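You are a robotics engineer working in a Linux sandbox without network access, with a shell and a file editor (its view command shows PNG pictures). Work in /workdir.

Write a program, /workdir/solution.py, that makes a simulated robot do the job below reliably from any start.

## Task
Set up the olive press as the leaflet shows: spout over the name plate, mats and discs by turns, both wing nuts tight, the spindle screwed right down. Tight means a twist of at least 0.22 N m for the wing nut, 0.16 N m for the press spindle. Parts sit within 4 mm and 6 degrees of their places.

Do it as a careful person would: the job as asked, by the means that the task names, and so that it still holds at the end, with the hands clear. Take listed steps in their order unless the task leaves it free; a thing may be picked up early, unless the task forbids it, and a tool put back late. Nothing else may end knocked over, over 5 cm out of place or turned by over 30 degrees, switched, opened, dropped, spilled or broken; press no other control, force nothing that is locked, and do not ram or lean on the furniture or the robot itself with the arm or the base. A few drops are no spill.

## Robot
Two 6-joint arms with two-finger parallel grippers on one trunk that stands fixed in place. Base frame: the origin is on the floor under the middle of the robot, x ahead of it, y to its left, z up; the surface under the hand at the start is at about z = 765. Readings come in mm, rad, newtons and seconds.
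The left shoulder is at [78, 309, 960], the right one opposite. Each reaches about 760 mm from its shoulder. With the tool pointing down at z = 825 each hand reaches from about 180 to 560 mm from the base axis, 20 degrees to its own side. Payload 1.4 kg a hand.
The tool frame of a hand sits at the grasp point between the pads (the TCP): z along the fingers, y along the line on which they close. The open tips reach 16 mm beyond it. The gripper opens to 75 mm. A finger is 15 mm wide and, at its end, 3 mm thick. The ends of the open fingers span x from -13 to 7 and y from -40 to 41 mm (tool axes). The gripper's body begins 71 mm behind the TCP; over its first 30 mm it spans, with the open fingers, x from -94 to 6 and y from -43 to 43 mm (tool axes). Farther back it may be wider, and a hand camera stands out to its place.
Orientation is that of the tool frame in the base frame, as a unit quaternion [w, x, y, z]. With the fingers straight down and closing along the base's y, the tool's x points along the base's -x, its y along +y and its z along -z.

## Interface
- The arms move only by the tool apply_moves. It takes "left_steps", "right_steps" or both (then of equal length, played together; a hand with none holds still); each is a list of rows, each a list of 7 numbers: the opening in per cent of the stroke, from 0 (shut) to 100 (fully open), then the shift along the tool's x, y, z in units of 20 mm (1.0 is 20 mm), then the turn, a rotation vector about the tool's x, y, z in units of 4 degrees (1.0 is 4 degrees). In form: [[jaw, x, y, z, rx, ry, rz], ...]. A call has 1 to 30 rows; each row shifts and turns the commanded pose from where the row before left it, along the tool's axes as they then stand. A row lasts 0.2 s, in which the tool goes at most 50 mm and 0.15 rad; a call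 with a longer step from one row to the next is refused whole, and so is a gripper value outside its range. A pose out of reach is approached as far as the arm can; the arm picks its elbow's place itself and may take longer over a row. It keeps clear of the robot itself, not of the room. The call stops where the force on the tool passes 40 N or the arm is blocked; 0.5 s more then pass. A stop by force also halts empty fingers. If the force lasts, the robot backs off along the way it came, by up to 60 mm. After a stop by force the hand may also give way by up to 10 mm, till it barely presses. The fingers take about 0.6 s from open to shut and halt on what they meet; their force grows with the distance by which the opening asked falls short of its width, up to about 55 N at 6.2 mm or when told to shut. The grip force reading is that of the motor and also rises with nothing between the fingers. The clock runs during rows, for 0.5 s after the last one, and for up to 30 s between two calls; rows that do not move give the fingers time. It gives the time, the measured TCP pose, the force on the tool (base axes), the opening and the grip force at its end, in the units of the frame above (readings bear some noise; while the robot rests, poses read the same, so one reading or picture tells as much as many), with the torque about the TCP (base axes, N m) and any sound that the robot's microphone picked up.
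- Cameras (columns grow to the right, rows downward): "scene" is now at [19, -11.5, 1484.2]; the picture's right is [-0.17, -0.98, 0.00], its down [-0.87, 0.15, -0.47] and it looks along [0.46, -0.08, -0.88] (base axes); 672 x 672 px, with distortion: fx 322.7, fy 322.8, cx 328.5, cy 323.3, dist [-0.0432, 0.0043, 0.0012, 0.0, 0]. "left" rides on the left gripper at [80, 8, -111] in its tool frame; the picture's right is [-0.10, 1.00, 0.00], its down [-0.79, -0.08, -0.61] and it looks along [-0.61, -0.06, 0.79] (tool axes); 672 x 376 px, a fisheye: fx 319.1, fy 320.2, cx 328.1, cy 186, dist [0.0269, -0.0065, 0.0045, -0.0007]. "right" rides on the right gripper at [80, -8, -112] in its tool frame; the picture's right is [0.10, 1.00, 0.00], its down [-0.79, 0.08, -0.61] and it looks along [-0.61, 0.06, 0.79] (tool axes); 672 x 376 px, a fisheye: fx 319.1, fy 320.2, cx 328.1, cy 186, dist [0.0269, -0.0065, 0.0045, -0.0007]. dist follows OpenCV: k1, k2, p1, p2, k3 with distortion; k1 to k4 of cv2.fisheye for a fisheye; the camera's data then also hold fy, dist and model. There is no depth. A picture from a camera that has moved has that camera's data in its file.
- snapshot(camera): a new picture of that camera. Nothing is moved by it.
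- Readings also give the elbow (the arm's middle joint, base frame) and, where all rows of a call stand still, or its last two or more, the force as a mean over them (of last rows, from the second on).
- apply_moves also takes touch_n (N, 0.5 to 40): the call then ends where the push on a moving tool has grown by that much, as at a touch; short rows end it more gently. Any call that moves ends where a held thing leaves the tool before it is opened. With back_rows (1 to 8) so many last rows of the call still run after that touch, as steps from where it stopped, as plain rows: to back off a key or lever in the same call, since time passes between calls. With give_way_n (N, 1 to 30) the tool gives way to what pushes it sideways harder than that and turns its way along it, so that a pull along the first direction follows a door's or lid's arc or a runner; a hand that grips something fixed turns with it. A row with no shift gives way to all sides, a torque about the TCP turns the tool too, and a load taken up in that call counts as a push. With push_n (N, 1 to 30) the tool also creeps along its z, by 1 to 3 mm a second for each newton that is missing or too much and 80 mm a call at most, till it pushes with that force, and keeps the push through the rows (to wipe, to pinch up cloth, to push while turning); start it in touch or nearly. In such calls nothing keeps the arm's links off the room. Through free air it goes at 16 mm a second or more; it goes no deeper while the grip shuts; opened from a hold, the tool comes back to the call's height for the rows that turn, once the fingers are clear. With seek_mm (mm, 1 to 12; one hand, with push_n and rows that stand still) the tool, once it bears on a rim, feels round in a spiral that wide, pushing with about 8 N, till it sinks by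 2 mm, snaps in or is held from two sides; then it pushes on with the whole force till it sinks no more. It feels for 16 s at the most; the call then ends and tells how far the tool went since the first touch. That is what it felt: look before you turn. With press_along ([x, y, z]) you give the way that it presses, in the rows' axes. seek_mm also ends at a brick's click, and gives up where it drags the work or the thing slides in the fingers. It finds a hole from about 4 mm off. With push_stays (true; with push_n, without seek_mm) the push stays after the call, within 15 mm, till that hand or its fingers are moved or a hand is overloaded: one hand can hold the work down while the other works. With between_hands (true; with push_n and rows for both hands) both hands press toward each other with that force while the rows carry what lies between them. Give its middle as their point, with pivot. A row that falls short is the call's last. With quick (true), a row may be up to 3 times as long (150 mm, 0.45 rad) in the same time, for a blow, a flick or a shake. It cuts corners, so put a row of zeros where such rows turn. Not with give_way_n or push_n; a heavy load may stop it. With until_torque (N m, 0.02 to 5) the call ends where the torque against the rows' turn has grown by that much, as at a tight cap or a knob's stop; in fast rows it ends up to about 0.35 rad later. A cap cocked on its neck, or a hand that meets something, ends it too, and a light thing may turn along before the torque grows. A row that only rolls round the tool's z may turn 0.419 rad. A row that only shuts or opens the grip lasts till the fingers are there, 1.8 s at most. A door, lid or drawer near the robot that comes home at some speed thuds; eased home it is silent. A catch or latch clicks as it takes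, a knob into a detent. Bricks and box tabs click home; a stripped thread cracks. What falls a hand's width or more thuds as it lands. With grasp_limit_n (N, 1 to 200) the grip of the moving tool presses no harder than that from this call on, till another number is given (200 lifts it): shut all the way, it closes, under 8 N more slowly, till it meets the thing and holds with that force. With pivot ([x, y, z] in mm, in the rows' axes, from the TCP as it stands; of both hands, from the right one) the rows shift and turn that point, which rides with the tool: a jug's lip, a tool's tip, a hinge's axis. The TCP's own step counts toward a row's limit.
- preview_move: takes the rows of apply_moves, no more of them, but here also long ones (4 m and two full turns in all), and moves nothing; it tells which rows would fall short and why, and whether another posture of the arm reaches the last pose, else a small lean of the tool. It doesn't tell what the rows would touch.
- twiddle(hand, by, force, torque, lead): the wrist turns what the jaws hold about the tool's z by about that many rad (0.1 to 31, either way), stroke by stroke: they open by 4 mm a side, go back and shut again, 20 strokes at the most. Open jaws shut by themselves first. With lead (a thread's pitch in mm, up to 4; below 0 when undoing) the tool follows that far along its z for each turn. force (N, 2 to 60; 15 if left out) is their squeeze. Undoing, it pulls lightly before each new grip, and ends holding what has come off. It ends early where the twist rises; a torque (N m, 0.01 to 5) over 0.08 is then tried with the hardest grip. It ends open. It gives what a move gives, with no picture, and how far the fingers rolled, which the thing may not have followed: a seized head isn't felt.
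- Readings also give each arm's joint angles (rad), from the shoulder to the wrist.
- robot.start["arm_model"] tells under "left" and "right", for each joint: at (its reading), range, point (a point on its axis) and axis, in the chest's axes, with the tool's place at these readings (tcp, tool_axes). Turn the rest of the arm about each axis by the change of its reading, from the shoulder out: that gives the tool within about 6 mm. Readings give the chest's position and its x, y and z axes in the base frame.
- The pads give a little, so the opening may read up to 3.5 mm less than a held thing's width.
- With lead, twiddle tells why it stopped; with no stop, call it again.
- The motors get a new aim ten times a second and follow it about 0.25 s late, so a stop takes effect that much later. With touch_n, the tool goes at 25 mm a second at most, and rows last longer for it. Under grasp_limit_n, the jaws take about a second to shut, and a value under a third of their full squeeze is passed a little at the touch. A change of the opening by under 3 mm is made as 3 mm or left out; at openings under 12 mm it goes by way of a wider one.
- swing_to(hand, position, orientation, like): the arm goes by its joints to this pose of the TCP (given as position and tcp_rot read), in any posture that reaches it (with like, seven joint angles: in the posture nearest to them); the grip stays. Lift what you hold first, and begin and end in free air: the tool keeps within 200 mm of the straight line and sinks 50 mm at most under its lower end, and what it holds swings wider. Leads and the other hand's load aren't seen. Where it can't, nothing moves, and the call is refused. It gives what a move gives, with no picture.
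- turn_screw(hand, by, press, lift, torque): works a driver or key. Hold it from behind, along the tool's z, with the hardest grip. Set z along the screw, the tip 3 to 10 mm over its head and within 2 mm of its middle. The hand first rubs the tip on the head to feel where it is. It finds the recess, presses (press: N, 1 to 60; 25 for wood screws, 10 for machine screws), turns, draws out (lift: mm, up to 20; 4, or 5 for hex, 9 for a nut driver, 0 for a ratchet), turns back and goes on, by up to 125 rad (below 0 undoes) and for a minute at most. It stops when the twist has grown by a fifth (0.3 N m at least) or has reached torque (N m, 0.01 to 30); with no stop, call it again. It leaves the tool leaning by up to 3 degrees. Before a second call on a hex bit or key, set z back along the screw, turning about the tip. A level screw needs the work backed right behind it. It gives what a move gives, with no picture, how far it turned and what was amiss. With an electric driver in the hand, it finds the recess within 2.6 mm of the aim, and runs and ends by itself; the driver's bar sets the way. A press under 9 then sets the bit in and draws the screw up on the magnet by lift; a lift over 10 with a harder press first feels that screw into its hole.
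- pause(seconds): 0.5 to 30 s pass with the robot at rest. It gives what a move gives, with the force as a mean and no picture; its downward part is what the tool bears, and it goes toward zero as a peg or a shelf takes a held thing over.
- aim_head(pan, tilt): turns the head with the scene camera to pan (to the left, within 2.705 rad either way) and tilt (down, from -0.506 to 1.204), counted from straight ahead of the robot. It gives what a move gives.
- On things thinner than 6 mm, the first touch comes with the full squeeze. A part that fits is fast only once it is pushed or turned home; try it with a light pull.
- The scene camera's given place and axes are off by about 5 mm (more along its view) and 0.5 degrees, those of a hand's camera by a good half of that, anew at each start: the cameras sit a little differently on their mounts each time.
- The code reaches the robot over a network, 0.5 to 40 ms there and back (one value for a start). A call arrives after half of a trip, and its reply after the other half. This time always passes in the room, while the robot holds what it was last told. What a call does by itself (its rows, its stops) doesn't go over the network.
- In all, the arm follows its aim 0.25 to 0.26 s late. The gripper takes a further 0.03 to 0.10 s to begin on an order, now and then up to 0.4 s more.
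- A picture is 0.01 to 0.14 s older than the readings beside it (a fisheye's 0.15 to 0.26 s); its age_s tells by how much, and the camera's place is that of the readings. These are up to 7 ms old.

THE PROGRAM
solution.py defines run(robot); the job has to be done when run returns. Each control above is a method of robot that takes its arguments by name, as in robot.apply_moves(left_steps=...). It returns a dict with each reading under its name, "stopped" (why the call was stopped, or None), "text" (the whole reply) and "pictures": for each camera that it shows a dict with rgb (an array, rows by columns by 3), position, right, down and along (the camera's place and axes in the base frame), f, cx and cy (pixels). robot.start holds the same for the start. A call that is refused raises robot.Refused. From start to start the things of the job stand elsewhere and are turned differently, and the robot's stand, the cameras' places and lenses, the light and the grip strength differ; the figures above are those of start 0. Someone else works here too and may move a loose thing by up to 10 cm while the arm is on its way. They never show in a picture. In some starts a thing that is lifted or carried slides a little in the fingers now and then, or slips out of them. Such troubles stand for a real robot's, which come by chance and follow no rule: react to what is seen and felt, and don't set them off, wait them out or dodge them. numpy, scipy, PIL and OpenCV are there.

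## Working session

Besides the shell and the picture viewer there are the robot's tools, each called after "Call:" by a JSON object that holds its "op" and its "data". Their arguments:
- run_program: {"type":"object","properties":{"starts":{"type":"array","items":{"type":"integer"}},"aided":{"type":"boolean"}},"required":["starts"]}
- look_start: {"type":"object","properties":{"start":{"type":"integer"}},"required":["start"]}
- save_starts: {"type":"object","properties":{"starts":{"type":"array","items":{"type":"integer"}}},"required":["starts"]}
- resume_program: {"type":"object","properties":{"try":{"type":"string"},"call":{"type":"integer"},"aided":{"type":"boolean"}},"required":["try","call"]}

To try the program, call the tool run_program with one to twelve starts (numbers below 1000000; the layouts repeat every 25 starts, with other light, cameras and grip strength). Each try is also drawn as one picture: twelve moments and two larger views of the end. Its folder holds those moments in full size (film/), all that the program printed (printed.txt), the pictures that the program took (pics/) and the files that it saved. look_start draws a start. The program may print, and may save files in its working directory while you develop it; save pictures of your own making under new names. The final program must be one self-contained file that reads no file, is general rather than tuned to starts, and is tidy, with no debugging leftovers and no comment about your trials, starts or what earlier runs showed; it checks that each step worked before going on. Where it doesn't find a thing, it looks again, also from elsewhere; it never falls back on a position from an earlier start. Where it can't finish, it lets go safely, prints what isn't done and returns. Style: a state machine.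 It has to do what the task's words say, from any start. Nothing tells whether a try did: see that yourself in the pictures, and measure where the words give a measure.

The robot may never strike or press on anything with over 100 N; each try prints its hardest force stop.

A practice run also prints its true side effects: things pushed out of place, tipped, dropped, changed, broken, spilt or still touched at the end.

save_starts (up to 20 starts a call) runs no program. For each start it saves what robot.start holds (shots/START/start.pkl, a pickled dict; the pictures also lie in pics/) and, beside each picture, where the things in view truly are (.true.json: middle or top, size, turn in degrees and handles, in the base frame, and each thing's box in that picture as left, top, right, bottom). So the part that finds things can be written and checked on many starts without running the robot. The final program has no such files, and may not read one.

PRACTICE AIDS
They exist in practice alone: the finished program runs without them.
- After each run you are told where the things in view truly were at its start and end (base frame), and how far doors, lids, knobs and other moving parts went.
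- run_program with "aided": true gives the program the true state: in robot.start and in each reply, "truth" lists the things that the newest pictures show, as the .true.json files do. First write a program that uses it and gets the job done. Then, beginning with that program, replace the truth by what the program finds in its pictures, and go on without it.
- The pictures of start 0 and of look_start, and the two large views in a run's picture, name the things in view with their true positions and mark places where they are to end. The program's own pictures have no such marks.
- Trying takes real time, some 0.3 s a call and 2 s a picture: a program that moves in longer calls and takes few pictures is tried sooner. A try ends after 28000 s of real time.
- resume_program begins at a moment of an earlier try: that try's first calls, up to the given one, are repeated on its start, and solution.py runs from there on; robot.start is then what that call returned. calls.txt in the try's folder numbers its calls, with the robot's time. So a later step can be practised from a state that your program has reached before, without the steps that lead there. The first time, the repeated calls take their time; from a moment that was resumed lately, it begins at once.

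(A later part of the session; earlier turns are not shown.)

```bash
cd /workdir; cat src/32_search.py src/55_find.py; cat tools/st.py
```

```text
# ------------------------------------------------------------------ searching a picture

HINTS = np.array([ANY, GREEN, RED, YELLOW, LIGHT], float)
DIRECTIONS, CELLS = 16, 56


class EdgeMaps:
    """For each colour hint and direction, how well each pixel's neighbourhood shows such an edge."""

    def __init__(self, view):
        self.view = view
        gain = 170.0 / (view.colour[..., :1] + 50.0)
        gx, gy = (cv2.Sobel(view.colour, -1, *axis, scale=0.25) * gain for axis in ((1, 0), (0, 1)))
        whole = np.sum(gx * gx + gy * gy, 2) + 1e-3
        self.maps = np.zeros((len(HINTS), DIRECTIONS, *whole.shape), np.uint8)
        disc = cv2.getStructuringElement(cv2.MORPH_ELLIPSE, (5, 5))
        for k in range(DIRECTIONS):
            step = gx * np.float32(np.cos(2 * np.pi * k / DIRECTIONS)) + gy * np.float32(np.sin(2 * np.pi * k / DIRECTIONS))
            power = np.sum(step * step, 2)
            square = (power / whole) ** 3
            for i, hint in enumerate(HINTS):
                s = (1.3 * np.maximum(step @ hint.astype(np.float32), 0)) ** 2 if hint.any() else power
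                near = cv2.dilate((square * 250 * s / (s + 22.0 ** 2)).astype(np.uint8), disc)
                self.maps[i, k] = (cv2.blur(near, (3, 3)) + 1) * view.free

    def best_shift(self, body, span):
        """The score and the pose of the body's best match within a square about its place."""
        o = Outline(self.view, [body], whole=True)
        total = np.cumsum(o.weight)
        chosen = np.searchsorted(total, (np.arange(48) + 0.5) / 48 * total[-1])
        hint = np.argmax(o.hint[chosen] @ HINTS.T, 1)
        way = np.round(np.arctan2(*o.normal[chosen].T[::-1]) * DIRECTIONS / (2 * np.pi)).astype(int) % DIRECTIONS
        knots, cells = np.linspace(-0.5, 0.5, 4), np.linspace(-0.5, 0.5, CELLS)
        blend = (np.vander(cells, 4) @ np.linalg.inv(np.vander(knots))).astype(np.float32)
        shifts = span * np.stack(np.meshgrid(knots, knots, [0.0], indexing="ij"), -1)[:, :, 0]
        uv = self.view.project(o.points[chosen, None, None] + shifts).astype(np.float32) + 0.5
        height, width = self.view.free.shape
        u, v = (np.clip(blend @ uv[..., i] @ blend.T, 0, n - 1).astype(np.int32) for i, n in enumerate((width, height)))
        hits = self.maps.take(v * width + u + ((hint * DIRECTIONS + way) * height * width).astype(np.int32)[:, None, None])
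        score = hits.sum(0, np.int32) / (250.0 * (0.7 * np.maximum(np.count_nonzero(hits, 0), 24) + 0.3 * 48))
        i, j = np.unravel_index(score.argmax(), score.shape)
        return score[i, j], pose(p=(span * cells[i], span * cells[j], 0)) @ body.T

    def candidates(self, body, stances, centres, span, most, plausible=lambda body: True):
        """The best few poses of a body in any of these stances near any of these places."""
        found = [self.best_shift(body.copy(pose(p=centre) @ stance), span) for centre in centres for stance in stances]
        kept = []
        for score, T in sorted(found, key=lambda f: -f[0])[:60]:
            crowd = sum(np.linalg.norm(T[:3, 3] - other[:3, 3]) < 25 for other in kept)
            if score > 0.3 and len(kept) < most and crowd < 2 and plausible(body.copy(T)):
                kept.append(T)
        return kept


def tiles(lo, hi, span):
    xs, ys = ((a + b) / 2 + span * (np.arange(n) - (n - 1) / 2) for a, b in zip(lo, hi) for n in [int((b - a) / span) + 1])
    return [np.array([x, y, TABLE]) for x in xs for y in ys]


def evidence_for(views, body, others):
    fits = [fit_one(view, body.copy(), spread(1, 1, 1, 2), others, (5, 2)) for view in views
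            if np.linalg.norm(body.p - view.T[:3, 3]) < 520]
    return sum((share - 0.27) * amount for share, amount, _ in fits)


def likeliest(views, choices, others):
    """That one of several poses or shapes of a thing for which the pictures hold the most evidence."""
    return max(choices, key=lambda body: evidence_for(views, body, others))


def retwist(views, body, degrees, others):
    """Turns a part about its axis, by up to so many degrees, if the pictures speak clearly for that; gives the angle.

    The evidence for a small mark, such as the spout, is added up from call to call.
    """
    angles, marked = np.arange(-degrees, degrees, 4), body.name in MARKS
    marks = [Body(body.name, MARKS.get(body.name, body.shape), body.T @ turned(a)) for a in np.radians(angles)]
    evidence = np.array([evidence_for(views, mark, others + [body] * marked) for mark in marks])
    doubt = PARTS[body.name].reluctance * np.minimum(np.sqrt(np.abs(angles) / 30), 1)
    best = angles[np.argmax(evidence + body.votes - doubt)]
    if marked:
        body.votes = np.roll(0.8 * body.votes + maximum_filter1d(evidence, 9, mode="wrap"), -best // 4)
    body.T = body.T @ turned(np.radians(best))
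    return best


# ------------------------------------------------------------------ finding things

LOOSE, PERCHED, SOCKETED = spread(6, 8, 10, 8), spread(3, 5, 6, 8), spread(1, 0.2, 1.5, 8)


def find_furniture(view):
    """The base, the trays and the leaflet in the head camera's picture, with their joint covariance."""
    maps, found = EdgeMaps(view), []
    for name, stances, count in (("base", headings(-90, 91, 6), 1), ("tray", headings(-135, 45, 4), 2),
                                 ("leaflet", headings(-45, 46, 3), 1)):
        pattern = Body(name, SHAPES[name], np.eye(4))
        tries = [pattern.copy(T) for T in maps.candidates(pattern, stances, tiles((200, -550), (790, 550), 300), 300, 9)]
        shares = {b: fit_one(view, b, spread(8, 6, 0.5, 3), found[:1], (6, 4, 3, 2))[0] for b in tries}
        for body in sorted(tries, key=lambda b: -shares[b]):
            same = [b for b in found if b.name == name]
            if shares[body] > 0.42 and len(same) < count and all(np.linalg.norm(body.p - b.p) > 230 for b in same):
                found.append(body)
        if name != "leaflet" and sum(b.name == name for b in found) < count:
            return None
    for body in found:
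        body.T = turned(yaw_of(body.T), [*body.p[:2], TABLE])
    cov = block_diag(spread(5, 7, 0.5, 0.5), *[spread(25, 0.05, 0.02, 4)] * len(found))
    return found, fit(view, found, cov, reaches=(6, 4, 3, 2))[2][6:, 6:] + block_diag(*[spread(1, 0.01, 0.01, 0.3)] * len(found))


class Search:
    """The pictures taken in search of missing parts; these may be as they were lost, or on perches on the press."""

    def __init__(self, world, lost, perches):
        self.world, self.lost, self.perches = world, lost, perches
        self.views, self.eyes, self.maps, self.leads = [], [], {}, {}
        middles = np.array([b.p[:2] for b in world.named("tray", "base")])
        self.bounds = middles.min(0) - (210, 250), middles.max(0) + (170, 250)
        self.ground = np.array(tiles(*self.bounds, 25))
        self.need = 0.1 + sum(np.exp(-np.sum((self.ground - b.p)[:, :2] ** 2, 1) / 140 ** 2) for b in lost or world.named("tray"))

    def covered(self, view):
        return view.shows(view.project(self.ground)) * np.clip(2.2 - np.linalg.norm(self.ground - view.T[:3, 3], axis=1) / 240, 0, 1)

    def add(self, view):
        self.need *= 1 - 0.6 * self.covered(view)
        self.eyes.append(view.T[:3, 3])
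        self.maps.clear()
        felt = np.vstack([view.tints(tray) for tray in self.world.named("tray")])
        if len(felt) > 10:
            view.felt = np.median(felt, 0)
            bare = [Body(b.name, SHAPES[b.name], b.T) for b in self.world.named("base", "tray")]
            known = Outline(view, bare, self.world.named(*PARTS))
            cv2.polylines(view.free, np.int32(known.uv[:, None] + known.run[:, None] * [[-3], [3]] + 0.5), False, 0, 2)
            self.views.append(view)

    def overlooks(self, sample_view):
        """Arms and tool poses over and between the trays, those first that show the most ground still to be searched."""
        middles = np.array([b.p[:2] for b in self.world.named("tray")])
        view, found = copy.copy(sample_view), []
        for arm, spot, heading, pitch in itertools.product(
                self.world.arms, tiles(middles.min(0) - (230, 120), middles.max(0) + (70, 120), 50), (-30, 0, 30), (0, 20)):
            T = grasp(spot + 165 * UP, heading, pitch)
            view.T = T @ arm.mount
            if effort(arm, T[None])[0] < 2 and all(np.linalg.norm(view.T[:3, 3] - eye) > 70 for eye in self.eyes):
                found.append((self.covered(view) @ self.need, arm, T))
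        return [(arm, T) for _, arm, T in sorted(found, key=lambda f: -f[0])]

    def leads_in(self, view, name):
        """Poses in which the view may show such a part, each with the evidence that it needs and its covariance."""
        if view not in self.maps:
            self.maps[view] = EdgeMaps(view)
        base, pattern, upright = self.world.named("base")[0], Body(name, SHAPES[name], np.eye(4)), PARTS[name].rests[0]
        centres = [c + (FELT + 3) * UP for c in tiles(*self.bounds, 130)] + list(apply(base.T, [(0, y, BASE_TOP) for y in (-50, 50)]))
        centres = [c for c in [*centres, *self.perches.get(name, ())] if np.linalg.norm(c - view.T[:3, 3]) < 450
                   and view.shows(view.project(np.array(tiles(c[:2] - 65, c[:2] + 65, 30)))).mean() > 0.15]
        for rest in PARTS[name].rests:
            stances = headings(0, rest.period, rest.step, rest.T)
            for T in self.maps[view].candidates(pattern, stances, centres, 130, 6, lambda b: self.colour_share(b, [view]) > 0.2):
                yield T, rest.evidence, LOOSE
        yield from ((b.T, upright.evidence, LOOSE) for b in self.lost[-1:] if b.name == name)
        stands = [(apply(b.T, b.shape.sockets[name]), 2.5, SOCKETED) for b in self.world.named("tray") if name in b.shape.sockets]
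        for foot, evidence, cov in stands + [(foot, upright.evidence, PERCHED) for foot in self.perches.get(name, ())]:
            stances = [pattern.copy(moved(T, foot)) for T in headings(0, upright.period, 10)]
            yield likeliest([view], stances, self.world.bodies).T, evidence, cov

    def colour_share(self, body, views):
        tint = np.array(PARTS[body.name].tint)
        tints = np.vstack([view.tints(body, self.world.bodies) - view.felt for view in views])
        return np.sum(np.linalg.norm((tints - tint[:2]) / tint[2:], axis=1) < 1) / (len(tints) + 5)

    def weigh(self, body, first, needed, cov):
        """Fits a lead in all views near it; gives its merit, over 1 if it is sure, and its covariance."""
        others = self.world.bodies
        views = sorted((v for v in self.views if v is first or np.linalg.norm(body.p - v.T[:3, 3]) < 520),
                       key=lambda v: (v is not first) * np.linalg.norm(body.p - v.T[:3, 3]))
        for view in views:
            trial = body.copy()
            share, amount, after = fit_one(view, trial, cov + spread(0.5, 0.2, 0.3, 0.3), others, (8, 5, 3, 2))
            if share > 0.25 and amount > 8:
                body.T, cov = trial.T, after
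            elif view is first:
                return 0.0, cov
        share, amount = np.array([fit_one(v, body.copy(), spread(0.7, 0.7, 1, 1), others, (2,))[:2] for v in views]).T
        colour = self.colour_share(body, views)
        evidence = (share - 0.3) @ amount * min(colour + 0.2, 0.7) * (colour > 0.25)
        return min(evidence / needed, max(10 * share @ amount / (amount.sum() + 3) - 3, 0) ** 4), cov

    def trust(self, body):
        """Sinks each time that a find at this place has come to nothing."""
        return 0.6 ** sum(np.linalg.norm(body.core.mean(0) - b.core.mean(0)) < 15 for b in self.lost)

    def find(self, name, count, least):
        """Adds up to so many parts of this kind, of at least this merit, to the world."""
        found = []
        for view in self.views if count else ():
            if (view, name) not in self.leads:
                self.leads[view, name] = list(self.leads_in(view, name))
            for T, needed, cov in self.leads[view, name]:
                body = Body(name, SHAPES[name], T)
                found.append((*self.weigh(body, view, needed, cov), body))
        for merit, cov, body in sorted(found, key=lambda f: -f[0] * self.trust(f[2])):
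            others = self.world.bodies
            if count and merit > least and Room(self.world.others(*self.world.named("leaflet"))).bears(body):
                if name == "pan":
                    retwist(self.views, body, 180, others)
                if name == "beam":
                    body.T = likeliest(self.views, [body.copy(body.T @ tipped(0, a, 10)) for a in range(0, 360, 15)], others).T
                self.world.add(body, cov + spread(0.7, 0.3, 1, 2))
                count -= 1
# state(RUN, call[, name]) -> Job, offline
exec(open('/workdir/tools/dev.py').read())
import io,zlib
class FakeRobot:
    class Refused(Exception): pass
def state(run,call,name=None):
    d=sorted(glob.glob('/workdir/runs/*%s*/'%run))[-1]; S=pickle.load(open(d+'states.pkl','rb')); k=min((k for k in S if not name or k[1]==name),key=lambda k:abs(k[0]-call))
    class U(pickle.Unpickler):
        def persistent_load(s,i): return FakeRobot if i[0]=='r' else None if i[0]=='n' else {'g':globals(),'s':SHAPES,'t':TRAYS}[i[0]][i[1]]
    job=Job.__new__(Job); job.__dict__.update(U(io.BytesIO(zlib.decompress(S[k]))).load()); a,b=job.world.arms; a.other,b.other=b,a
    for x in(a,b): x.__dict__.setdefault('mishaps',[])
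    job.__dict__.setdefault('regrip',False); job.__dict__.setdefault('lost',[])
    if 'berth' not in job.__dict__ and job.__dict__.get('target') is not None and job.hold: job.berth=type('B',(),dict(body=Body('x',None,job.__dict__['target']@inv(job.hold.turn))))
    job.key=k; return job
def desc(b,h):
    if h is None: return 'held  '
    T=b.body.T@h.turn@h.grip.T; z=T[:3,2]; return '%s w%d p%d h%d'%(h.arm.hand[0],h.grip.width,np.degrees(np.arccos(-z[2])),np.degrees(np.arctan2(z[1],z[0])))
```

```bash
cd /workdir; cat src/80_job.py
```

```text
# ------------------------------------------------------------------ the state machine

MOST_TRIES = 14


class Job:
    """Each state is a method that does one thing, checks it and returns the next state."""

    def __init__(self, robot):
        right, left = Arm(robot, "right"), Arm(robot, "left")
        right.other, left.other = left, right
        self.robot, self.world = robot, World([right, left])
        self.base, self.fitted, self.lost = None, [], []
        self.part = self.hold = self.release = self.berth = self.search = self.view = self.errand = None
        self.astray, self.regrip, self.snug, self.strokes, self.sweep = True, False, False, 0, 0.0
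        self.troubles = self.picks = 0

    def run(self):
        state = self.survey
        while state:
            try:
                state = state()
            except (Setback, self.robot.Refused, np.linalg.LinAlgError) as trouble:
                print("Setback with the %s: %s." % (self.step.name, trouble))
                self.troubles += 1
                state = self.recover if self.troubles < MOST_TRIES else self.finish

    # -------------------------------------------------------------- what the states share

    @property
    def step(self):
        return STEPS[len(self.fitted)]

    @property
    def seat(self):
        return self.base.T @ pose(p=(0, self.step.y, self.step.z))

    @property
    def receiver(self):
        return next(b for b in (self.base, *self.fitted) if b.name == self.step.onto)

    @property
    def mouth(self):
        """Where the part's foot enters, as a shift from its seat."""
        return apply(self.receiver.T, (0, self.step.y, self.step.mouth)) - self.seat[:3, 3]

    @property
    def target(self):
        """The pose in which the held part is to come to rest."""
        return self.berth.body.T @ self.hold.turn

    @property
    def unscrewed(self):
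        """How far the nut or the spindle has still to go down."""
        return self.part.p[2] - self.seat[2, 3] + THREADS[self.part.name].length

    def loose(self, *names):
        return [b for b in self.world.named(*names) if b not in self.fitted]

    def missing(self, name):
        return sum(step.name == name for step in STEPS) - len(self.world.named(name))

    def room(self, arm, reserved=()):
        """What the arm keeps clear of, with the other arm as it stands and at the tool poses reserved for it."""
        postures = [arm.other.q] + [arm.other.joints(T)[0] for T in reserved]
        robot = [TRUNK] + [b for q in postures for b in arm.other.bulk(q)]
        return Room([b for b in self.world.bodies if b.holder is not arm] + robot)

    def park(self, arm):
        T = pose(DOWN_POSE, shoulder(arm.hand) * [1, 1.55, 1] + [195, 0, 30])
        if np.linalg.norm(arm.aim[:3, 3] - T[:3, 3]) > 40:
            travel(arm, self.room(arm), T)

    def go(self, arm, T):
        self.errand = arm, T
        self.park(arm.other)
        travel(arm, self.room(arm), T)

    def look(self, arm, twist=0):
        doubtful = [b for b in [self.part] + [self.receiver] * (self.step.onto == "pin") if b in self.world.bodies]
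        self.view = self.world.look(arm, doubtful, twist)
        if any(self.view.refutes(b, 80) for b in self.world.named("tray", "base")):
            self.astray = True
            raise Setback("the base or a tray is not where it was")
        return self.view

    def plan(self, body):
        return plan_move(self.world, body, self.seat, (self.step.drop, self.mouth[2] + HOVER))

    def lose(self, body):
        """Forgets where a part is and begins a search round the places where it was lost."""
        if body.holder:
            self.world.detach(body.holder, np.eye(6))
        self.world.remove(body)
        self.lost.append(body)
        self.seek(self.lost)

    def seek(self, lost=()):
        name = self.step.name
        shifts = [0 * UP, self.mouth] + [-thread.length * UP for thread in [THREADS.get(name)] if thread]
        self.search = Search(self.world, lost, {name: self.seat[:3, 3] + shifts})

    def watch(self, arm, slip=1.0):
        """Finds how the part lies in the fingers now."""
        body = arm.held
        if arm.opening < self.hold.grip.width - 8:
            raise Setback("it has slipped out of the fingers")
        for size in (slip, 4.0):
            self.world.loosen(body, slippage(arm.grip, size))
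            if not self.look(arm, PARTS[body.name].twist).refutes(body, 30):
                break
        return self.view

    def call_helper(self, helper, reserved=()):
        """Sets the idle arm's camera to look at the mouth from the side, from a new place, if there is room for it."""
        side = np.sign(shoulder(helper.hand)[1])
        target = apply(self.seat, (0, side * POST_Y * (self.step.name == "beam"), 0)) + self.mouth
        now, sight = (helper.T @ helper.mount)[:3, 3], unit((target - (helper.other.T @ helper.other.mount)[:3, 3]) * [1, 1, 0])

        def drawback(eye):
            alike = (unit((eye - target) * [1, 1, 0]) @ sight) ** 2 + (np.linalg.norm(eye - now) < 70)
            return np.linalg.norm(eye - target) + 0.3 * eye[2] + 300 * alike

        eyes = [around(target, side * bearing, rise, distance)
                for distance in (250, 300, 350) for bearing in range(112, 180, 12) for rise in (20, 30, 42)]
        helper.set_jaws(STROKE)
        for T in itertools.islice(vantages(helper, self.room(helper, reserved), target, sorted(eyes, key=drawback)), 4):
            with contextlib.suppress(Setback):
                return travel(helper, self.room(helper), T)

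    def accept(self, body):
        self.fitted.append(body)
        self.lost.clear()
        self.strokes = self.troubles = self.picks = 0
        for arm in self.world.arms:
            arm.mishaps.clear()

    def unsettle(self, lean):
        """Allows for what handling may have shifted on the press; given a lean, takes the pin as upright within so many degrees."""
        self.world.loosen(self.base, spread(0.3, 0, 0, 0.2))
        for body, step in zip(self.fitted, STEPS):
            self.world.loosen(body, spread(0.7, 0.2, 0.4, 0.4))
            if body.name == "pin" and lean:
                body.T = raised(self.fitted[0].T, step.z - STEPS[0].z)
                self.world.add(body, spread(0.6, 0.3, lean, 1))

    def study(self, arm, tray):
        """Learns the arm's errors, and which tray this is, from two pictures that also serve the search."""
        side, views = np.sign(shoulder(arm.hand)[1]), []
        for x, y, z, heading in ((-170, 30, 170, 0), (-30, 70, 165, -15)):
            self.go(arm, grasp(tray.p + (x, side * y, z), side * heading, 0))
            views.append(self.world.look(arm))
        best = likeliest(views, [Body("tray", shape, tray.T @ turn) for shape in TRAYS for turn in TWOFOLD], [])
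        tray.shape, tray.T, self.view = best.shape, best.T, views[1]
        self.world.absorb(arm, views[1], [tray])
        fit(views[0], [tray.copy()], block_diag(spread(2, 2, 0.5, 0.5), FIXED))
        return views

    # -------------------------------------------------------------- states

    def survey(self):
        """Finds the base, the trays and the leaflet, and has each arm study its tray."""
        world = self.world
        for arm in world.arms:
            self.park(arm)
        for pan, tilt in ((-0.12, 1.05), (0.15, 0.9), (-0.4, 1.2)):
            self.robot.aim_head(pan=pan, tilt=tilt)
            found = find_furniture(View(self.robot.snapshot(camera="scene")["pictures"]["scene"]))
            if found:
                break
        else:
            raise Setback("the base and the trays are not in view")
        for body in world.bodies:
            if not body.holder:
                world.remove(body)
        world.add_all(*found)
        trays = sorted(world.named("tray"), key=lambda b: b.p[1])
        views = [view for arm, tray in zip(world.arms, trays) for view in self.study(arm, tray)]
        before, self.base, self.astray = self.base, world.named("base")[0], False
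        for body in self.fitted + [self.part] * bool(self.strokes):
            body.T = self.base.T @ inv(before.T) @ body.T
            world.add(body, spread(2, 0.5, 1, 2))
        self.seek()
        for view in views:
            self.search.add(view)
        return self.choose

    def choose(self):
        """Decides what comes next."""
        if len(self.fitted) == len(STEPS):
            return self.finish
        if self.astray:
            return self.survey
        if self.search:
            return self.locate
        if self.strokes:
            return self.reach
        if self.part and self.part.holder:
            return self.carry
        if self.picks >= MOST_TRIES:
            return self.finish
        loose = self.loose(self.step.name)
        if not loose:
            self.seek()
            return self.locate
        in_the_way = [b for b in loose if np.linalg.norm((b.p - self.base.p)[:2]) < 100]
        (_, legs), self.part = min(((self.plan(b), b) for b in in_the_way or loose), key=lambda choice: choice[0][0])
        if not legs:
            self.lose(self.part)
            raise Setback("no grip takes it to its seat")
        self.hold = legs[0][0][1]
        return self.pick

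    def locate(self):
        """Looks for the missing parts in the pictures so far, and takes one more from elsewhere."""
        for name in PARTS:
            self.search.find(name, self.missing(name), max(1, (self.troubles - 1) * (name == self.step.name)))
        if not any(map(self.missing, PARTS)) or len(self.search.eyes) > 11:
            self.search.find(self.step.name, int(not self.loose(self.step.name)), 0.05)
            self.search = None
            self.astray = not self.loose(self.step.name)
            if self.astray:
                raise Setback("it is nowhere to be seen")
            return self.choose
        for arm, T in self.search.overlooks(self.view):
            if not arm.held and Room(self.world.bodies).hand_gap(T, STROKE) > 25:
                self.go(arm, T)
                arm.set_jaws(STROKE)
                self.search.add(self.look(arm))
                return self.locate
        self.astray = True
        raise Setback("no place is left to look from")

    def pick(self):
        """Checks that the part still lies there, takes it and lifts it clear."""
        body, hold, arm, part = self.part, self.hold, self.hold.arm, PARTS[self.part.name]
        body.T = body.T @ hold.turn
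        planned = body.T @ hold.grip.T
        arm.set_jaws(hold.opening)
        self.go(arm, hold.back(planned))
        self.world.loosen(body, spread(2, 0.4, 1, 3))
        if not self.look(arm).confirms(body):
            self.lose(body)
            raise Setback("it is not where it was")
        x = difference(body.T @ hold.grip.T, planned)
        if np.linalg.norm(x[:3]) > 5 or np.degrees(np.linalg.norm(x[3:])) > 9:
            raise Setback("it lies otherwise than it seemed")
        rise = lift_height(Room(self.world.others(body)), body)
        close_on(hold, body.T @ hold.grip.T, part.squeeze)
        grip = pose_in_fingers(arm, body, hold.grip)
        self.world.attach(body, arm, grip, slippage(grip, 0.5))
        arm.weight, self.regrip, self.picks = part.weight, False, self.picks + 1
        arm.relax()
        arm.line(raised(arm.aim, rise), 4.0, shake=0.3)
        self.watch(arm, 1.5)
        return self.carry

    def carry(self):
        """Brings the held part over its seat, or over a free spot where it can be gripped anew."""
        arm = self.part.holder
        legs = not self.regrip and self.plan(self.part)[1] or plan_move(self.world, self.part)[1]
        if not legs:
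            raise Setback("it cannot be put anywhere as it is held")
        self.berth, self.hold = legs[0][1]
        self.go(arm, raised(self.target, self.berth.rises[1]) @ inv(arm.grip))
        return self.fit if np.linalg.norm(self.berth.body.p - self.seat[:3, 3]) < 15 else self.set_down

    def set_down(self):
        """Puts the held part down on a free spot."""
        arm, drop = self.part.holder, self.berth.rises[0]
        self.watch(arm)
        arm.line(raised(self.target, drop - 1) @ inv(arm.grip), 3.0, shake=0.6)
        self.world.detach(arm, spread(2, 1.5, 4, 5))
        self.part.T = raised(self.part.T, -drop)
        let_go(self.hold)
        tipping = self.part.name == "nut" and tilt_of(self.part.T) > 15
        if tipping or not self.look(arm).confirms(self.part):
            self.lose(self.part)
        return self.choose

    def fit(self):
        """Lines the part up with both cameras, lowers it onto its seat and lets it go."""
        body, arm, step = self.part, self.part.holder, self.step
        ends = [self.target @ turn @ inv(arm.grip) for turn in headings(-FIRST_TURN * (body.name in THREADS), 1, 30)]
        for attempt, (lean, twist) in enumerate(((0, 0), (0, 0), (5, 0), (5, 1), (1, -1), (5, 0))):
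            if attempt % 2 == 0:
                self.call_helper(arm.other, ends + [self.hold.back(T) for T in ends])
            self.unsettle(lean)
            views = {arm: self.watch(arm), arm.other: self.look(arm.other)}
            if not all(view.confirms(body, 0.45) for view in views.values()):
                self.world.refind(body, views)
            seated = raised(self.seat, step.drop) @ turned(np.radians(twist)) @ self.hold.turn @ inv(arm.grip)
            mouth = self.mouth - step.drop * UP + rot_z(2.4 * attempt) @ [0.5 * np.sqrt(max(attempt - 1, 0)), 0, 0]
            arm.line(moved(seated, mouth + 8 * UP))
            arm.settle(moved(seated, mouth + 3.5 * UP), 0.5)
            if lower_into(arm, seated, mouth) and (body.name not in THREADS or start_thread(arm, THREADS[body.name].lead)):
                self.world.detach(arm, spread(1.5, 2, 2, 2))
                body.T = raised(body.T, -step.drop)
                let_go(self.hold)
                return self.inspect
            arm.relax()
            arm.line(raised(arm.aim, mouth[2] + 9 - arm.miss(seated)[2]), 4.0)
            arm.line(moved(seated, mouth + 9 * UP), shake=0.6)
        raise Setback("it does not go onto the " + step.onto)

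    def inspect(self):
        """Measures how the part sits."""
        body, arm = self.part, self.hold.arm
        self.unsettle(0.7)
        if body.name == "pin":
            body.T = self.seat
            self.world.add(body, spread(0.8, 1.5, 1, 1))
        views = [self.look(a, PARTS[body.name].twist) for a in (arm.other, arm)]
        if not any(view.confirms(body) for view in views):
            self.lose(body)
            raise Setback("it is not on its seat")
        if body.name in THREADS:
            self.strokes, self.snug = 1, False
            return self.choose
        off = inv(self.seat) @ body.T
        shift = np.linalg.norm(off[:3, 3] * [1, 1, 0.8])
        turn = max(abs(np.degrees(yaw_of(off))) * (body.name == "pan"), tilt_of(off) * (0.3 if body.name == "pin" else 0.7))
        # Mats and discs lean along with the pin, until the block sets it upright.
        if shift > (5.5 if self.step.drop and abs(off[2, 3]) < 3.5 else 3.2) or turn > 4:
            raise Setback("it sits %.1f mm and %.1f degrees off" % (shift, turn))
        self.accept(body)
        return self.choose

    def reach(self):
        """Chooses the next stroke for the nut or the spindle, and checks from there how it stands on its thread."""
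        body, thread, world = self.part, THREADS[self.part.name], self.world
        body.T = turned(yaw_of(body.T), [*self.seat[:2, 3], body.p[2]])
        berth = Berth(world.arms, Room(world.others(body)), body.copy(turned(0, self.seat[:3, 3] - thread.length * UP)),
                      thread.grips, ROUND, (max(self.unscrewed - 3, 0), max(self.unscrewed, 0) + 2))
        busy = self.hold.arm
        self.hold, self.release, self.sweep = plan_stroke(
            berth, yaw_of(body.T), lambda arm, grip: 40 * (arm is not busy) + 250 * self.snug * (1 - grip.firmness))
        arm = self.hold.arm
        body.T = planned = body.T @ self.hold.turn
        arm.set_jaws(self.hold.opening)
        self.go(arm, self.hold.back(planned @ self.hold.grip.T))
        world.loosen(body, spread(0.4, 0.6, 0.3, 5))
        if self.snug or not self.look(arm, 24).confirms(body, 0.48):
            self.look(arm, 88)
        if not self.view.confirms(body):
            world.loosen(body, spread(1, 2, 1, 5))
            self.call_helper(arm.other)
            if not self.look(arm.other, 88).confirms(body):
                self.strokes = 0
                self.lose(body)
                raise Setback("it does not show on its thread")
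        self.strokes += 1
        if self.strokes > 70:
            raise Setback("it does not come tight")
        behind = np.degrees(wrap(yaw_of(body.T) - yaw_of(planned)))
        self.sweep += behind
        return self.screw if abs(behind) < 10 else self.reach

    def screw(self):
        """Gives the nut or the spindle one stroke, and tightens it once it has come down."""
        body, thread, arm = self.part, THREADS[self.part.name], self.hold.arm
        body.T = turned(yaw_of(body.T), [*self.seat[:2, 3], body.p[2]])
        self.park(arm.other)
        close_on(self.hold, body.T @ self.hold.grip.T, 22)
        arm.relax()
        before, firm, tight = arm.T, self.hold.grip.firmness > 0, False
        if not (self.snug and firm):
            self.snug = not run_down(arm, body.p, self.sweep, thread.lead)
        rest = self.sweep + np.degrees(yaw_of(arm.T @ inv(before)))
        if self.snug and firm:
            tight, self.snug = tighten(arm, body.p, rest, thread.torque), rest < 60
        gone = yaw_of(arm.T @ inv(before))
        body.T = raised(body.T @ turned(gone), thread.lead * gone / (2 * np.pi))
        let_go(self.release if rest < self.sweep / 2 else self.hold)
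        if tight and self.unscrewed > 3:
            raise Setback("it is tight %.0f mm before it is down" % self.unscrewed)
        if tight:
            self.accept(body)
        if not self.snug:
            self.troubles = 0
        return self.choose

    def recover(self):
        """Opens the fingers unless they hold a part, and notes where things keep going wrong."""
        if self.errand and self.troubles > 1:
            self.errand[0].mishaps.append(self.errand[1])
        for arm in self.world.arms:
            if arm.held and arm.opening < self.hold.grip.width - 8:
                self.lose(arm.held)
            if not arm.held and arm.jaw == 0:
                arm.set_jaws(min(max(arm.opening + 10, self.hold.opening), STROKE))
        self.regrip |= self.troubles % 2 == 0
        if self.troubles % 3 == 0 and self.part in self.loose(self.step.name) and not (self.part.holder or self.strokes):
            self.lose(self.part)
        return self.choose

    def finish(self):
        """Puts down what is held, takes the hands clear and tells what is left undone."""
        self.regrip = True
        with contextlib.suppress(Setback, self.robot.Refused):
            if self.part and self.part.holder:
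                self.carry()
                self.set_down()
        for arm in self.world.arms:
            with contextlib.suppress(Setback, self.robot.Refused):
                arm.set_jaws(max(arm.jaw, min(arm.opening + 10, STROKE)))
                if arm.held:
                    self.lose(arm.held)
                self.park(arm)
        undone = [step.name for step in STEPS[len(self.fitted):]]
        print("Not done: %s." % ", ".join(undone) if undone else "The press is set up.")


def run(robot):
    Job(robot).run()
```

```bash
cd /workdir; kill -- -$(cat /tmp/bash_jobs.1000/8d6bf4657adb/pid); cat tools/dev.py; cat src/30_view.py; diff tmp/src_043/55_find.py src/55_find.py
```

```text
import glob,pickle,sys,os,time
from PIL import Image
for f in sorted(glob.glob('/workdir/src/*.py')): exec(compile(open(f).read(),f,'exec'))
np.set_printoptions(precision=2,suppress=True,linewidth=170)
def logs(run):
    d=run if '/' in run else sorted(glob.glob('/workdir/runs/*%s*/'%run))[-1]
    return [e for f in sorted(glob.glob(d+'log*.pkl')) for e in chunks(f)]
def chunks(f):
    f=open(f,'rb')
    while f.peek(1): yield from pickle.load(f)
def draw(view,bodies,others=(),scale=2,crop=None,label='',col=(0,255,255)):
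    im=cv2.resize(view.rgb.astype(np.uint8),None,fx=scale,fy=scale,interpolation=cv2.INTER_CUBIC)
    if bodies:
        o=Outline(view,bodies,others)
        for uv in o.uv:
            p=np.round((uv+.5)*scale-.5).astype(int); cv2.circle(im,tuple(map(int,p)),1 if scale>=3 else 0,col,-1)
            if scale<3: cv2.circle(im,(int(p[0])+1,int(p[1])),0,col,-1)
    if crop is not None:
        c,r=crop; c=(np.array(c)*scale).astype(int); r=int(r*scale)
        im=cv2.getRectSubPix(im,(2*r,2*r),(float(c[0]),float(c[1])))
    if view.fisheye: im=im[::-1,::-1].copy()
    cv2.putText(im,label,(3,14),0,.5,(255,255,0),1)
    return im
def sheet(ims,cols=2,out='/workdir/tmp/m.png'):
    h=max(i.shape[0] for i in ims);w=max(i.shape[1] for i in ims)
    W=np.zeros((h*((len(ims)+cols-1)//cols),w*min(cols,len(ims)),3),np.uint8)
    for i,im in enumerate(ims): W[(i//cols)*h:(i//cols)*h+im.shape[0],(i%cols)*w:(i%cols)*w+im.shape[1]]=im
    Image.fromarray(W).save(out)
if os.path.exists('/workdir/tmp/m.png'): os.remove('/workdir/tmp/m.png')
def plot(series,w=400,h=220,label='',ylim=None):
    im=np.full((h,w,3),255,np.uint8); X=np.concatenate([s[0] for s in series]); Y=np.concatenate([s[1] for s in series]); x0,x1=X.min(),X.max(); y0,y1=ylim or (Y.min(),Y.max())
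    f=lambda x,y:np.c_[(np.array(x)-x0)/(x1-x0+1e-9)*(w-10)+5,h-5-(np.array(y)-y0)/(y1-y0+1e-9)*(h-25)].astype(np.int32)
    cv2.polylines(im,[f([x0,x1],[0,0])],False,(200,200,200))
    for s,c in zip(series,[(200,0,0),(0,140,0),(0,0,220),(0,0,0),(200,0,200),(0,170,170)]*9): cv2.polylines(im,[f(*s)],False,c,1,cv2.LINE_AA)
    cv2.putText(im,'%s x %.3g..%.3g y %.4g..%.4g'%(label,x0,x1,y0,y1),(3,12),0,.4,(0,0,0)); return im
U6=np.array([1,1,1,57.3,57.3,57.3])
NAMES={'press part tray':'tray','olive press base':'base','oil pan':'pan','centre pin':'pin','steel disc':'disc','filled olive mat':'mat','pressing block':'block','cross beam':'beam','wing nut':'nut','press spindle':'spindle','olive press leaflet':'leaflet'}
HEIGHT = dict(pan=20.5, pin=72, mat=12.0, disc=5.0, block=26.0, beam=20.0, nut=22.0, spindle=61.0)


# ------------------------------------------------------------------ pictures

OPPONENT = np.array([[0.35, 0.45, 0.2], [1.1, -1.1, 0.0], [0.45, 0.45, -0.9]], np.float32)
CONFIRMED = 0.33


class View:
    """One picture with its lens and the camera's pose."""

    def __init__(self, picture):
        self.rgb = np.asarray(picture["rgb"], np.float32)
        self.colour = cv2.GaussianBlur(self.rgb, (0, 0), 0.6) @ OPPONENT.T
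        self.focal = np.array([picture["f"], picture.get("fy", picture["f"])], float)
        self.centre = np.array([picture["cx"], picture["cy"]], float)
        self.dist = np.r_[picture.get("dist", []), np.zeros(5)]
        self.fisheye = picture.get("model") == "fisheye"
        axes = np.column_stack([picture["right"], picture["down"], picture["along"]])
        self.T = pose(rot(rotvec(axes)), picture["position"])
        self.seen, self.felt = {}, None
        rows, columns = np.indices(self.rgb.shape[:2])
        self.free = (np.hypot(columns - self.centre[0], rows - self.centre[1]) < 1.09 * self.focal[0]).astype(np.uint8)
        self.free[:2] = self.free[-2:] = self.free[:, :2] = self.free[:, -2:] = 0

    def cover(self, corners):
        """Leaves out the part of the picture that a convex thing hides."""
        if np.all(apply(inv(self.T), corners)[:, 2] < 0):
            return
        outline = cv2.convexHull(self.project(corners).round().astype(np.int32))
        cv2.fillConvexPoly(self.free, outline, 0)
        cv2.polylines(self.free, [outline], True, 0, 6)

    def pixels(self, c):
        """Pixels of points given in the camera's frame."""
        k = self.dist
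        if self.fisheye:
            r = np.hypot(c[..., 0], c[..., 1]) + 1e-9
            a = np.minimum(np.arctan2(r, c[..., 2]), 1.6)
            s = a * a
            xy = c[..., :2] * (a * (1 + s * (k[0] + s * (k[1] + s * (k[2] + s * k[3])))) / r)[..., None]
        else:
            xy = np.clip(c[..., :2] / np.maximum(c[..., 2:], 1e-3), -3, 3)
            x, y, s = xy[..., 0], xy[..., 1], np.sum(xy * xy, -1)
            skew = np.stack([2 * k[2] * x * y + k[3] * (s + 2 * x * x), k[2] * (s + 2 * y * y) + 2 * k[3] * x * y], -1)
            xy = xy * (1 + s * (k[0] + s * (k[1] + s * k[4])))[..., None] + skew
        return xy * self.focal + self.centre

    def project(self, pts):
        return self.pixels((pts - self.T[:3, 3]) @ self.T[:3, :3])

    def shows(self, uv):
        return sample(self.free, uv, cv2.INTER_NEAREST) > 0

    def unhidden(self, pts, bodies):
        eye, clear = self.T[:3, 3], np.ones(len(pts), bool)
        sight = unit(pts - eye)
        for body in bodies:
            back = inv(body.T)
            to_middle = apply(body.T, body.shape.sphere[0]) - eye
            near = clear & (to_middle @ to_middle - (sight @ to_middle) ** 2 < body.shape.sphere[1] ** 2)
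            if near.any():
                clear[near] = ~body.shape.hides(apply(back, eye), apply(back, pts[near]), -0.35)
        return clear

    def doubt(self, body):
        """The covariance of the body's pose as one picture gives it at best; its distance is the least sure."""
        depth = np.r_[0.2 * (body.p - self.T[:3, 3]) / body.shape.sphere[1], 0, 0, 0]
        return spread(0.2, 0.2, 0.12, 0.12) + np.outer(depth, depth)

    def confirms(self, body, least=CONFIRMED):
        return self.seen.get(body, (0, 0))[0] > least

    def refutes(self, body, least):
        share, amount = self.seen.get(body, (0, 0))
        return share < 0.22 and amount > least

    def tints(self, body, others=()):
        """The logarithms of red over green and green over blue at points of the body."""
        uv = self.project(body.core[self.unhidden(body.core, others)])
        return -np.diff(np.log(sample(self.rgb, uv[self.shows(uv)]) + 12), axis=1)


def sample(image, uv, how=cv2.INTER_LINEAR):
    flat = np.asarray(uv, np.float32).reshape(-1, 2)
    padded = np.zeros((len(flat) // 1024 + 1, 1024, 2), np.float32)
    padded.reshape(-1, 2)[:len(flat)] = flat
    values = cv2.remap(image, padded, None, how, borderMode=cv2.BORDER_CONSTANT)
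    return values.reshape(-1, *image.shape[2:])[:len(flat)].reshape(*np.shape(uv)[:-1], *image.shape[2:])


class Outline:
    """The edge points of some bodies that a view should show."""

    def __init__(self, view, bodies, others=(), whole=False):
        eye = view.T[:3, 3]
        rows = []
        for i, body in enumerate(bodies):
            r = body.shape.seen_from(apply(inv(body.T), eye))
            R = body.T[:3, :3].T
            rows.append(np.c_[r[:, :3] @ R + body.p, r[:, 3:6] @ R, r[:, 6:9] @ R, r[:, 9:], np.full(len(r), i)])
        rows = np.vstack(rows)
        rows = rows[whole | view.shows(view.project(rows[:, :3]))]
        rows = rows[view.unhidden(rows[:, :3], [*bodies, *others])]
        self.points, self.hint = rows[:, :3], rows[:, 9:12]
        self.owner = rows[:, -1].astype(int)
        self.faintness = np.array([[body.shape.faintness] for body in bodies])[self.owner]
        self.uv = view.project(self.points)
        run = (view.project(self.points + 0.1 * rows[:, 3:6]) - self.uv) * 10
        self.run = unit(run)
        self.normal = self.run[:, ::-1] * [1, -1]
        outward = np.sum((view.project(self.points + 0.3 * rows[:, 6:9]) - self.uv) * self.normal, 1)
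        self.normal[outward < 0] *= -1
        self.weight = rows[:, 12] * np.minimum(np.linalg.norm(run, axis=1) / 5.0, 1.0)
        self.slope = np.stack([np.sum((view.project(self.points + 0.05 * e) - self.uv) * self.normal, 1) * 20
                               for e in np.eye(3)], 1)

    def motion(self, centre):
        """How each point moves across its edge, in pixels, for a shift and a turn about the centre."""
        return np.c_[self.slope, np.cross(self.points - centre, self.slope)]

    def steps(self, view, reach):
        """The strength of the colour step across each edge point, at each pixel out to reach."""
        across = np.arange(-reach - 1, reach + 2)[None, :, None, None] * self.normal[:, None, None]
        uv = self.uv[:, None, None] + across + np.array([-2.0, -0.7, 0.7, 2.0])[:, None] * self.run[:, None, None]
        colour = sample(view.colour, uv).mean(2)
        step = (colour[:, 2:] - colour[:, :-2]) * (170.0 / (colour[:, 1:-1, :1] + 50.0))
        unsure = 1 - np.linalg.norm(self.hint, axis=1, keepdims=True)
        strength = np.maximum(1.3 * np.sum(step * unit(self.hint)[:, None], 2), unsure * np.linalg.norm(step, axis=2))
        free = view.shows(uv[:, :, 1])
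        return strength * self.faintness, free[:, 2:] & free[:, :-2]

    def search(self, view, reach, keep=4):
        """Offsets and credibility of the best few picture edges near each point."""
        s, free = self.steps(view, reach + 1)
        mid, before, after = s[:, 1:-1], s[:, :-2], s[:, 2:]
        peak = np.where((mid > before) & (mid >= after) & free[:, :-2] & free[:, 2:], mid, 0.0)
        offset = np.arange(-reach, reach + 1) + np.clip(0.5 * (after - before) / (2 * mid - before - after + 1e-6), -1, 1)
        best = np.argsort(-peak, 1)[:, :keep]
        peak = np.take_along_axis(peak, best, 1)
        credit = peak ** 2 / (peak ** 2 + 14.0 ** 2) * np.sqrt(peak / (peak[:, :1] + 1e-6))
        return np.take_along_axis(offset, best, 1), credit


def snap(view, o, centre, cov):
    """Of many shifts and turns about a centre, drawn from a covariance, the one that best lays an outline on the picture."""
    root = np.linalg.cholesky(cov)
    J = o.motion(centre) @ root
    reach = int(min(3.5 * np.linalg.norm(J, axis=1).max(), 40)) + 3
    s, free = o.steps(view, reach)
    ridges = free * (s >= np.roll(s, 1, 1)) * (s >= np.roll(s, -1, 1)) * s ** 2 / (s ** 2 + 24.0 ** 2)
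    random, best = np.random.default_rng(0), np.zeros((40, 6))
    for scale, blur in ((1.2, 2.0), (0.4, 1.5), (0.15, 1.2), (0.06, 0.9)):
        credit = np.minimum(cv2.GaussianBlur(ridges, (9, 1), blur) * blur * 2.5, 1) * o.weight[:, None]
        draws = np.vstack([best, np.tile(best, (100, 1)) + scale * random.normal(size=(4000, 6))])
        cells = np.clip(np.float32(draws) @ np.float32(J.T) + (reach + 0.5), 0, 2 * reach).astype(np.int32)
        cells += np.arange(len(J), dtype=np.int32) * (2 * reach + 1)
        best = draws[np.argsort(0.2 * np.sum(draws ** 2, 1) - np.float32(credit).take(cells).sum(1))[:40]]
    return root @ best[0]


def fit(view, bodies, cov, others=(), reaches=(10, 4, 2), means=None):
    """Moves the camera and the bodies, within their joint covariance, onto the picture's edges.

    Gives each body's share of edge found, the weight of its edge in view, and the new covariance.
    """
    movers = [view, *bodies]
    means = means or [m.T for m in movers]
    prior = np.linalg.inv(cov)
    for reach in reaches:
        o = Outline(view, bodies, others)
        offsets, credit = o.search(view, reach)
        J = np.zeros((len(o.uv), len(cov)))
        J[:, :6] = -o.motion(view.T[:3, 3])
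        for i, body in enumerate(bodies):
            J[o.owner == i, 6 * i + 6:6 * i + 12] = o.motion(body.p)[o.owner == i]
        gone = np.concatenate([difference(m.T, T) for m, T in zip(movers, means)])
        x = np.zeros(len(cov))
        for width in np.geomspace(max(reach / 2.0, 0.9), max(reach / 6.0, 0.7), 8):
            miss = offsets - (J @ x)[:, None]
            match = credit * np.exp(-0.5 * (miss / width) ** 2)
            match *= (o.weight / (match.sum(1) + 0.25) / (1.5 * width) ** 2)[:, None]
            H = (J.T * match.sum(1)) @ J + prior
            x = np.linalg.solve(H, J.T @ np.sum(match * offsets, 1) - prior @ gone)
        for i, m in enumerate(movers):
            m.T = nudged(m.T, x[6 * i:6 * i + 6])
    found = np.max(credit * np.exp(-0.5 * (offsets - (J @ x)[:, None]) ** 2), 1, initial=0.0)
    amount = np.bincount(o.owner, o.weight, len(bodies))
    return np.bincount(o.owner, o.weight * found, len(bodies)) / (amount + 1.0), amount, np.linalg.inv(H)


def fit_one(view, body, cov, others=(), reaches=(10, 4, 2)):
    """Fits one body with the camera held still."""
    share, amount, cov = fit(view, [body], block_diag(FIXED, cov), others, reaches)
    return share[0], amount[0], cov[6:, 6:]
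49c49,50
<             known = Outline(view, self.world.named("base"), self.world.named(*PARTS))
---
>             bare = [Body(b.name, SHAPES[b.name], b.T) for b in self.world.named("base", "tray")]
>             known = Outline(view, bare, self.world.named(*PARTS))
71c72
<         centres = [c for c in centres if np.linalg.norm(c - view.T[:3, 3]) < 450
---
>         centres = [c for c in [*centres, *self.perches.get(name, ())] if np.linalg.norm(c - view.T[:3, 3]) < 450
77c78
<         yield from ((b.T, upright.evidence, LOOSE) for b in self.lost if b.name == name)
---
>         yield from ((b.T, upright.evidence, LOOSE) for b in self.lost[-1:] if b.name == name)
104a106,109
>     def trust(self, body):
>         """Sinks each time that a find at this place has come to nothing."""
>         return 0.6 ** sum(np.linalg.norm(body.core.mean(0) - b.core.mean(0)) < 15 for b in self.lost)
> 
114c119
<         for merit, cov, body in sorted(found, key=lambda f: -f[0]):
---
>         for merit, cov, body in sorted(found, key=lambda f: -f[0] * self.trust(f[2])):
116c121
<             if count and merit > least and Room(others).bears(body):
---
>             if count and merit > least and Room(self.world.others(*self.world.named("leaflet"))).bears(body):
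```

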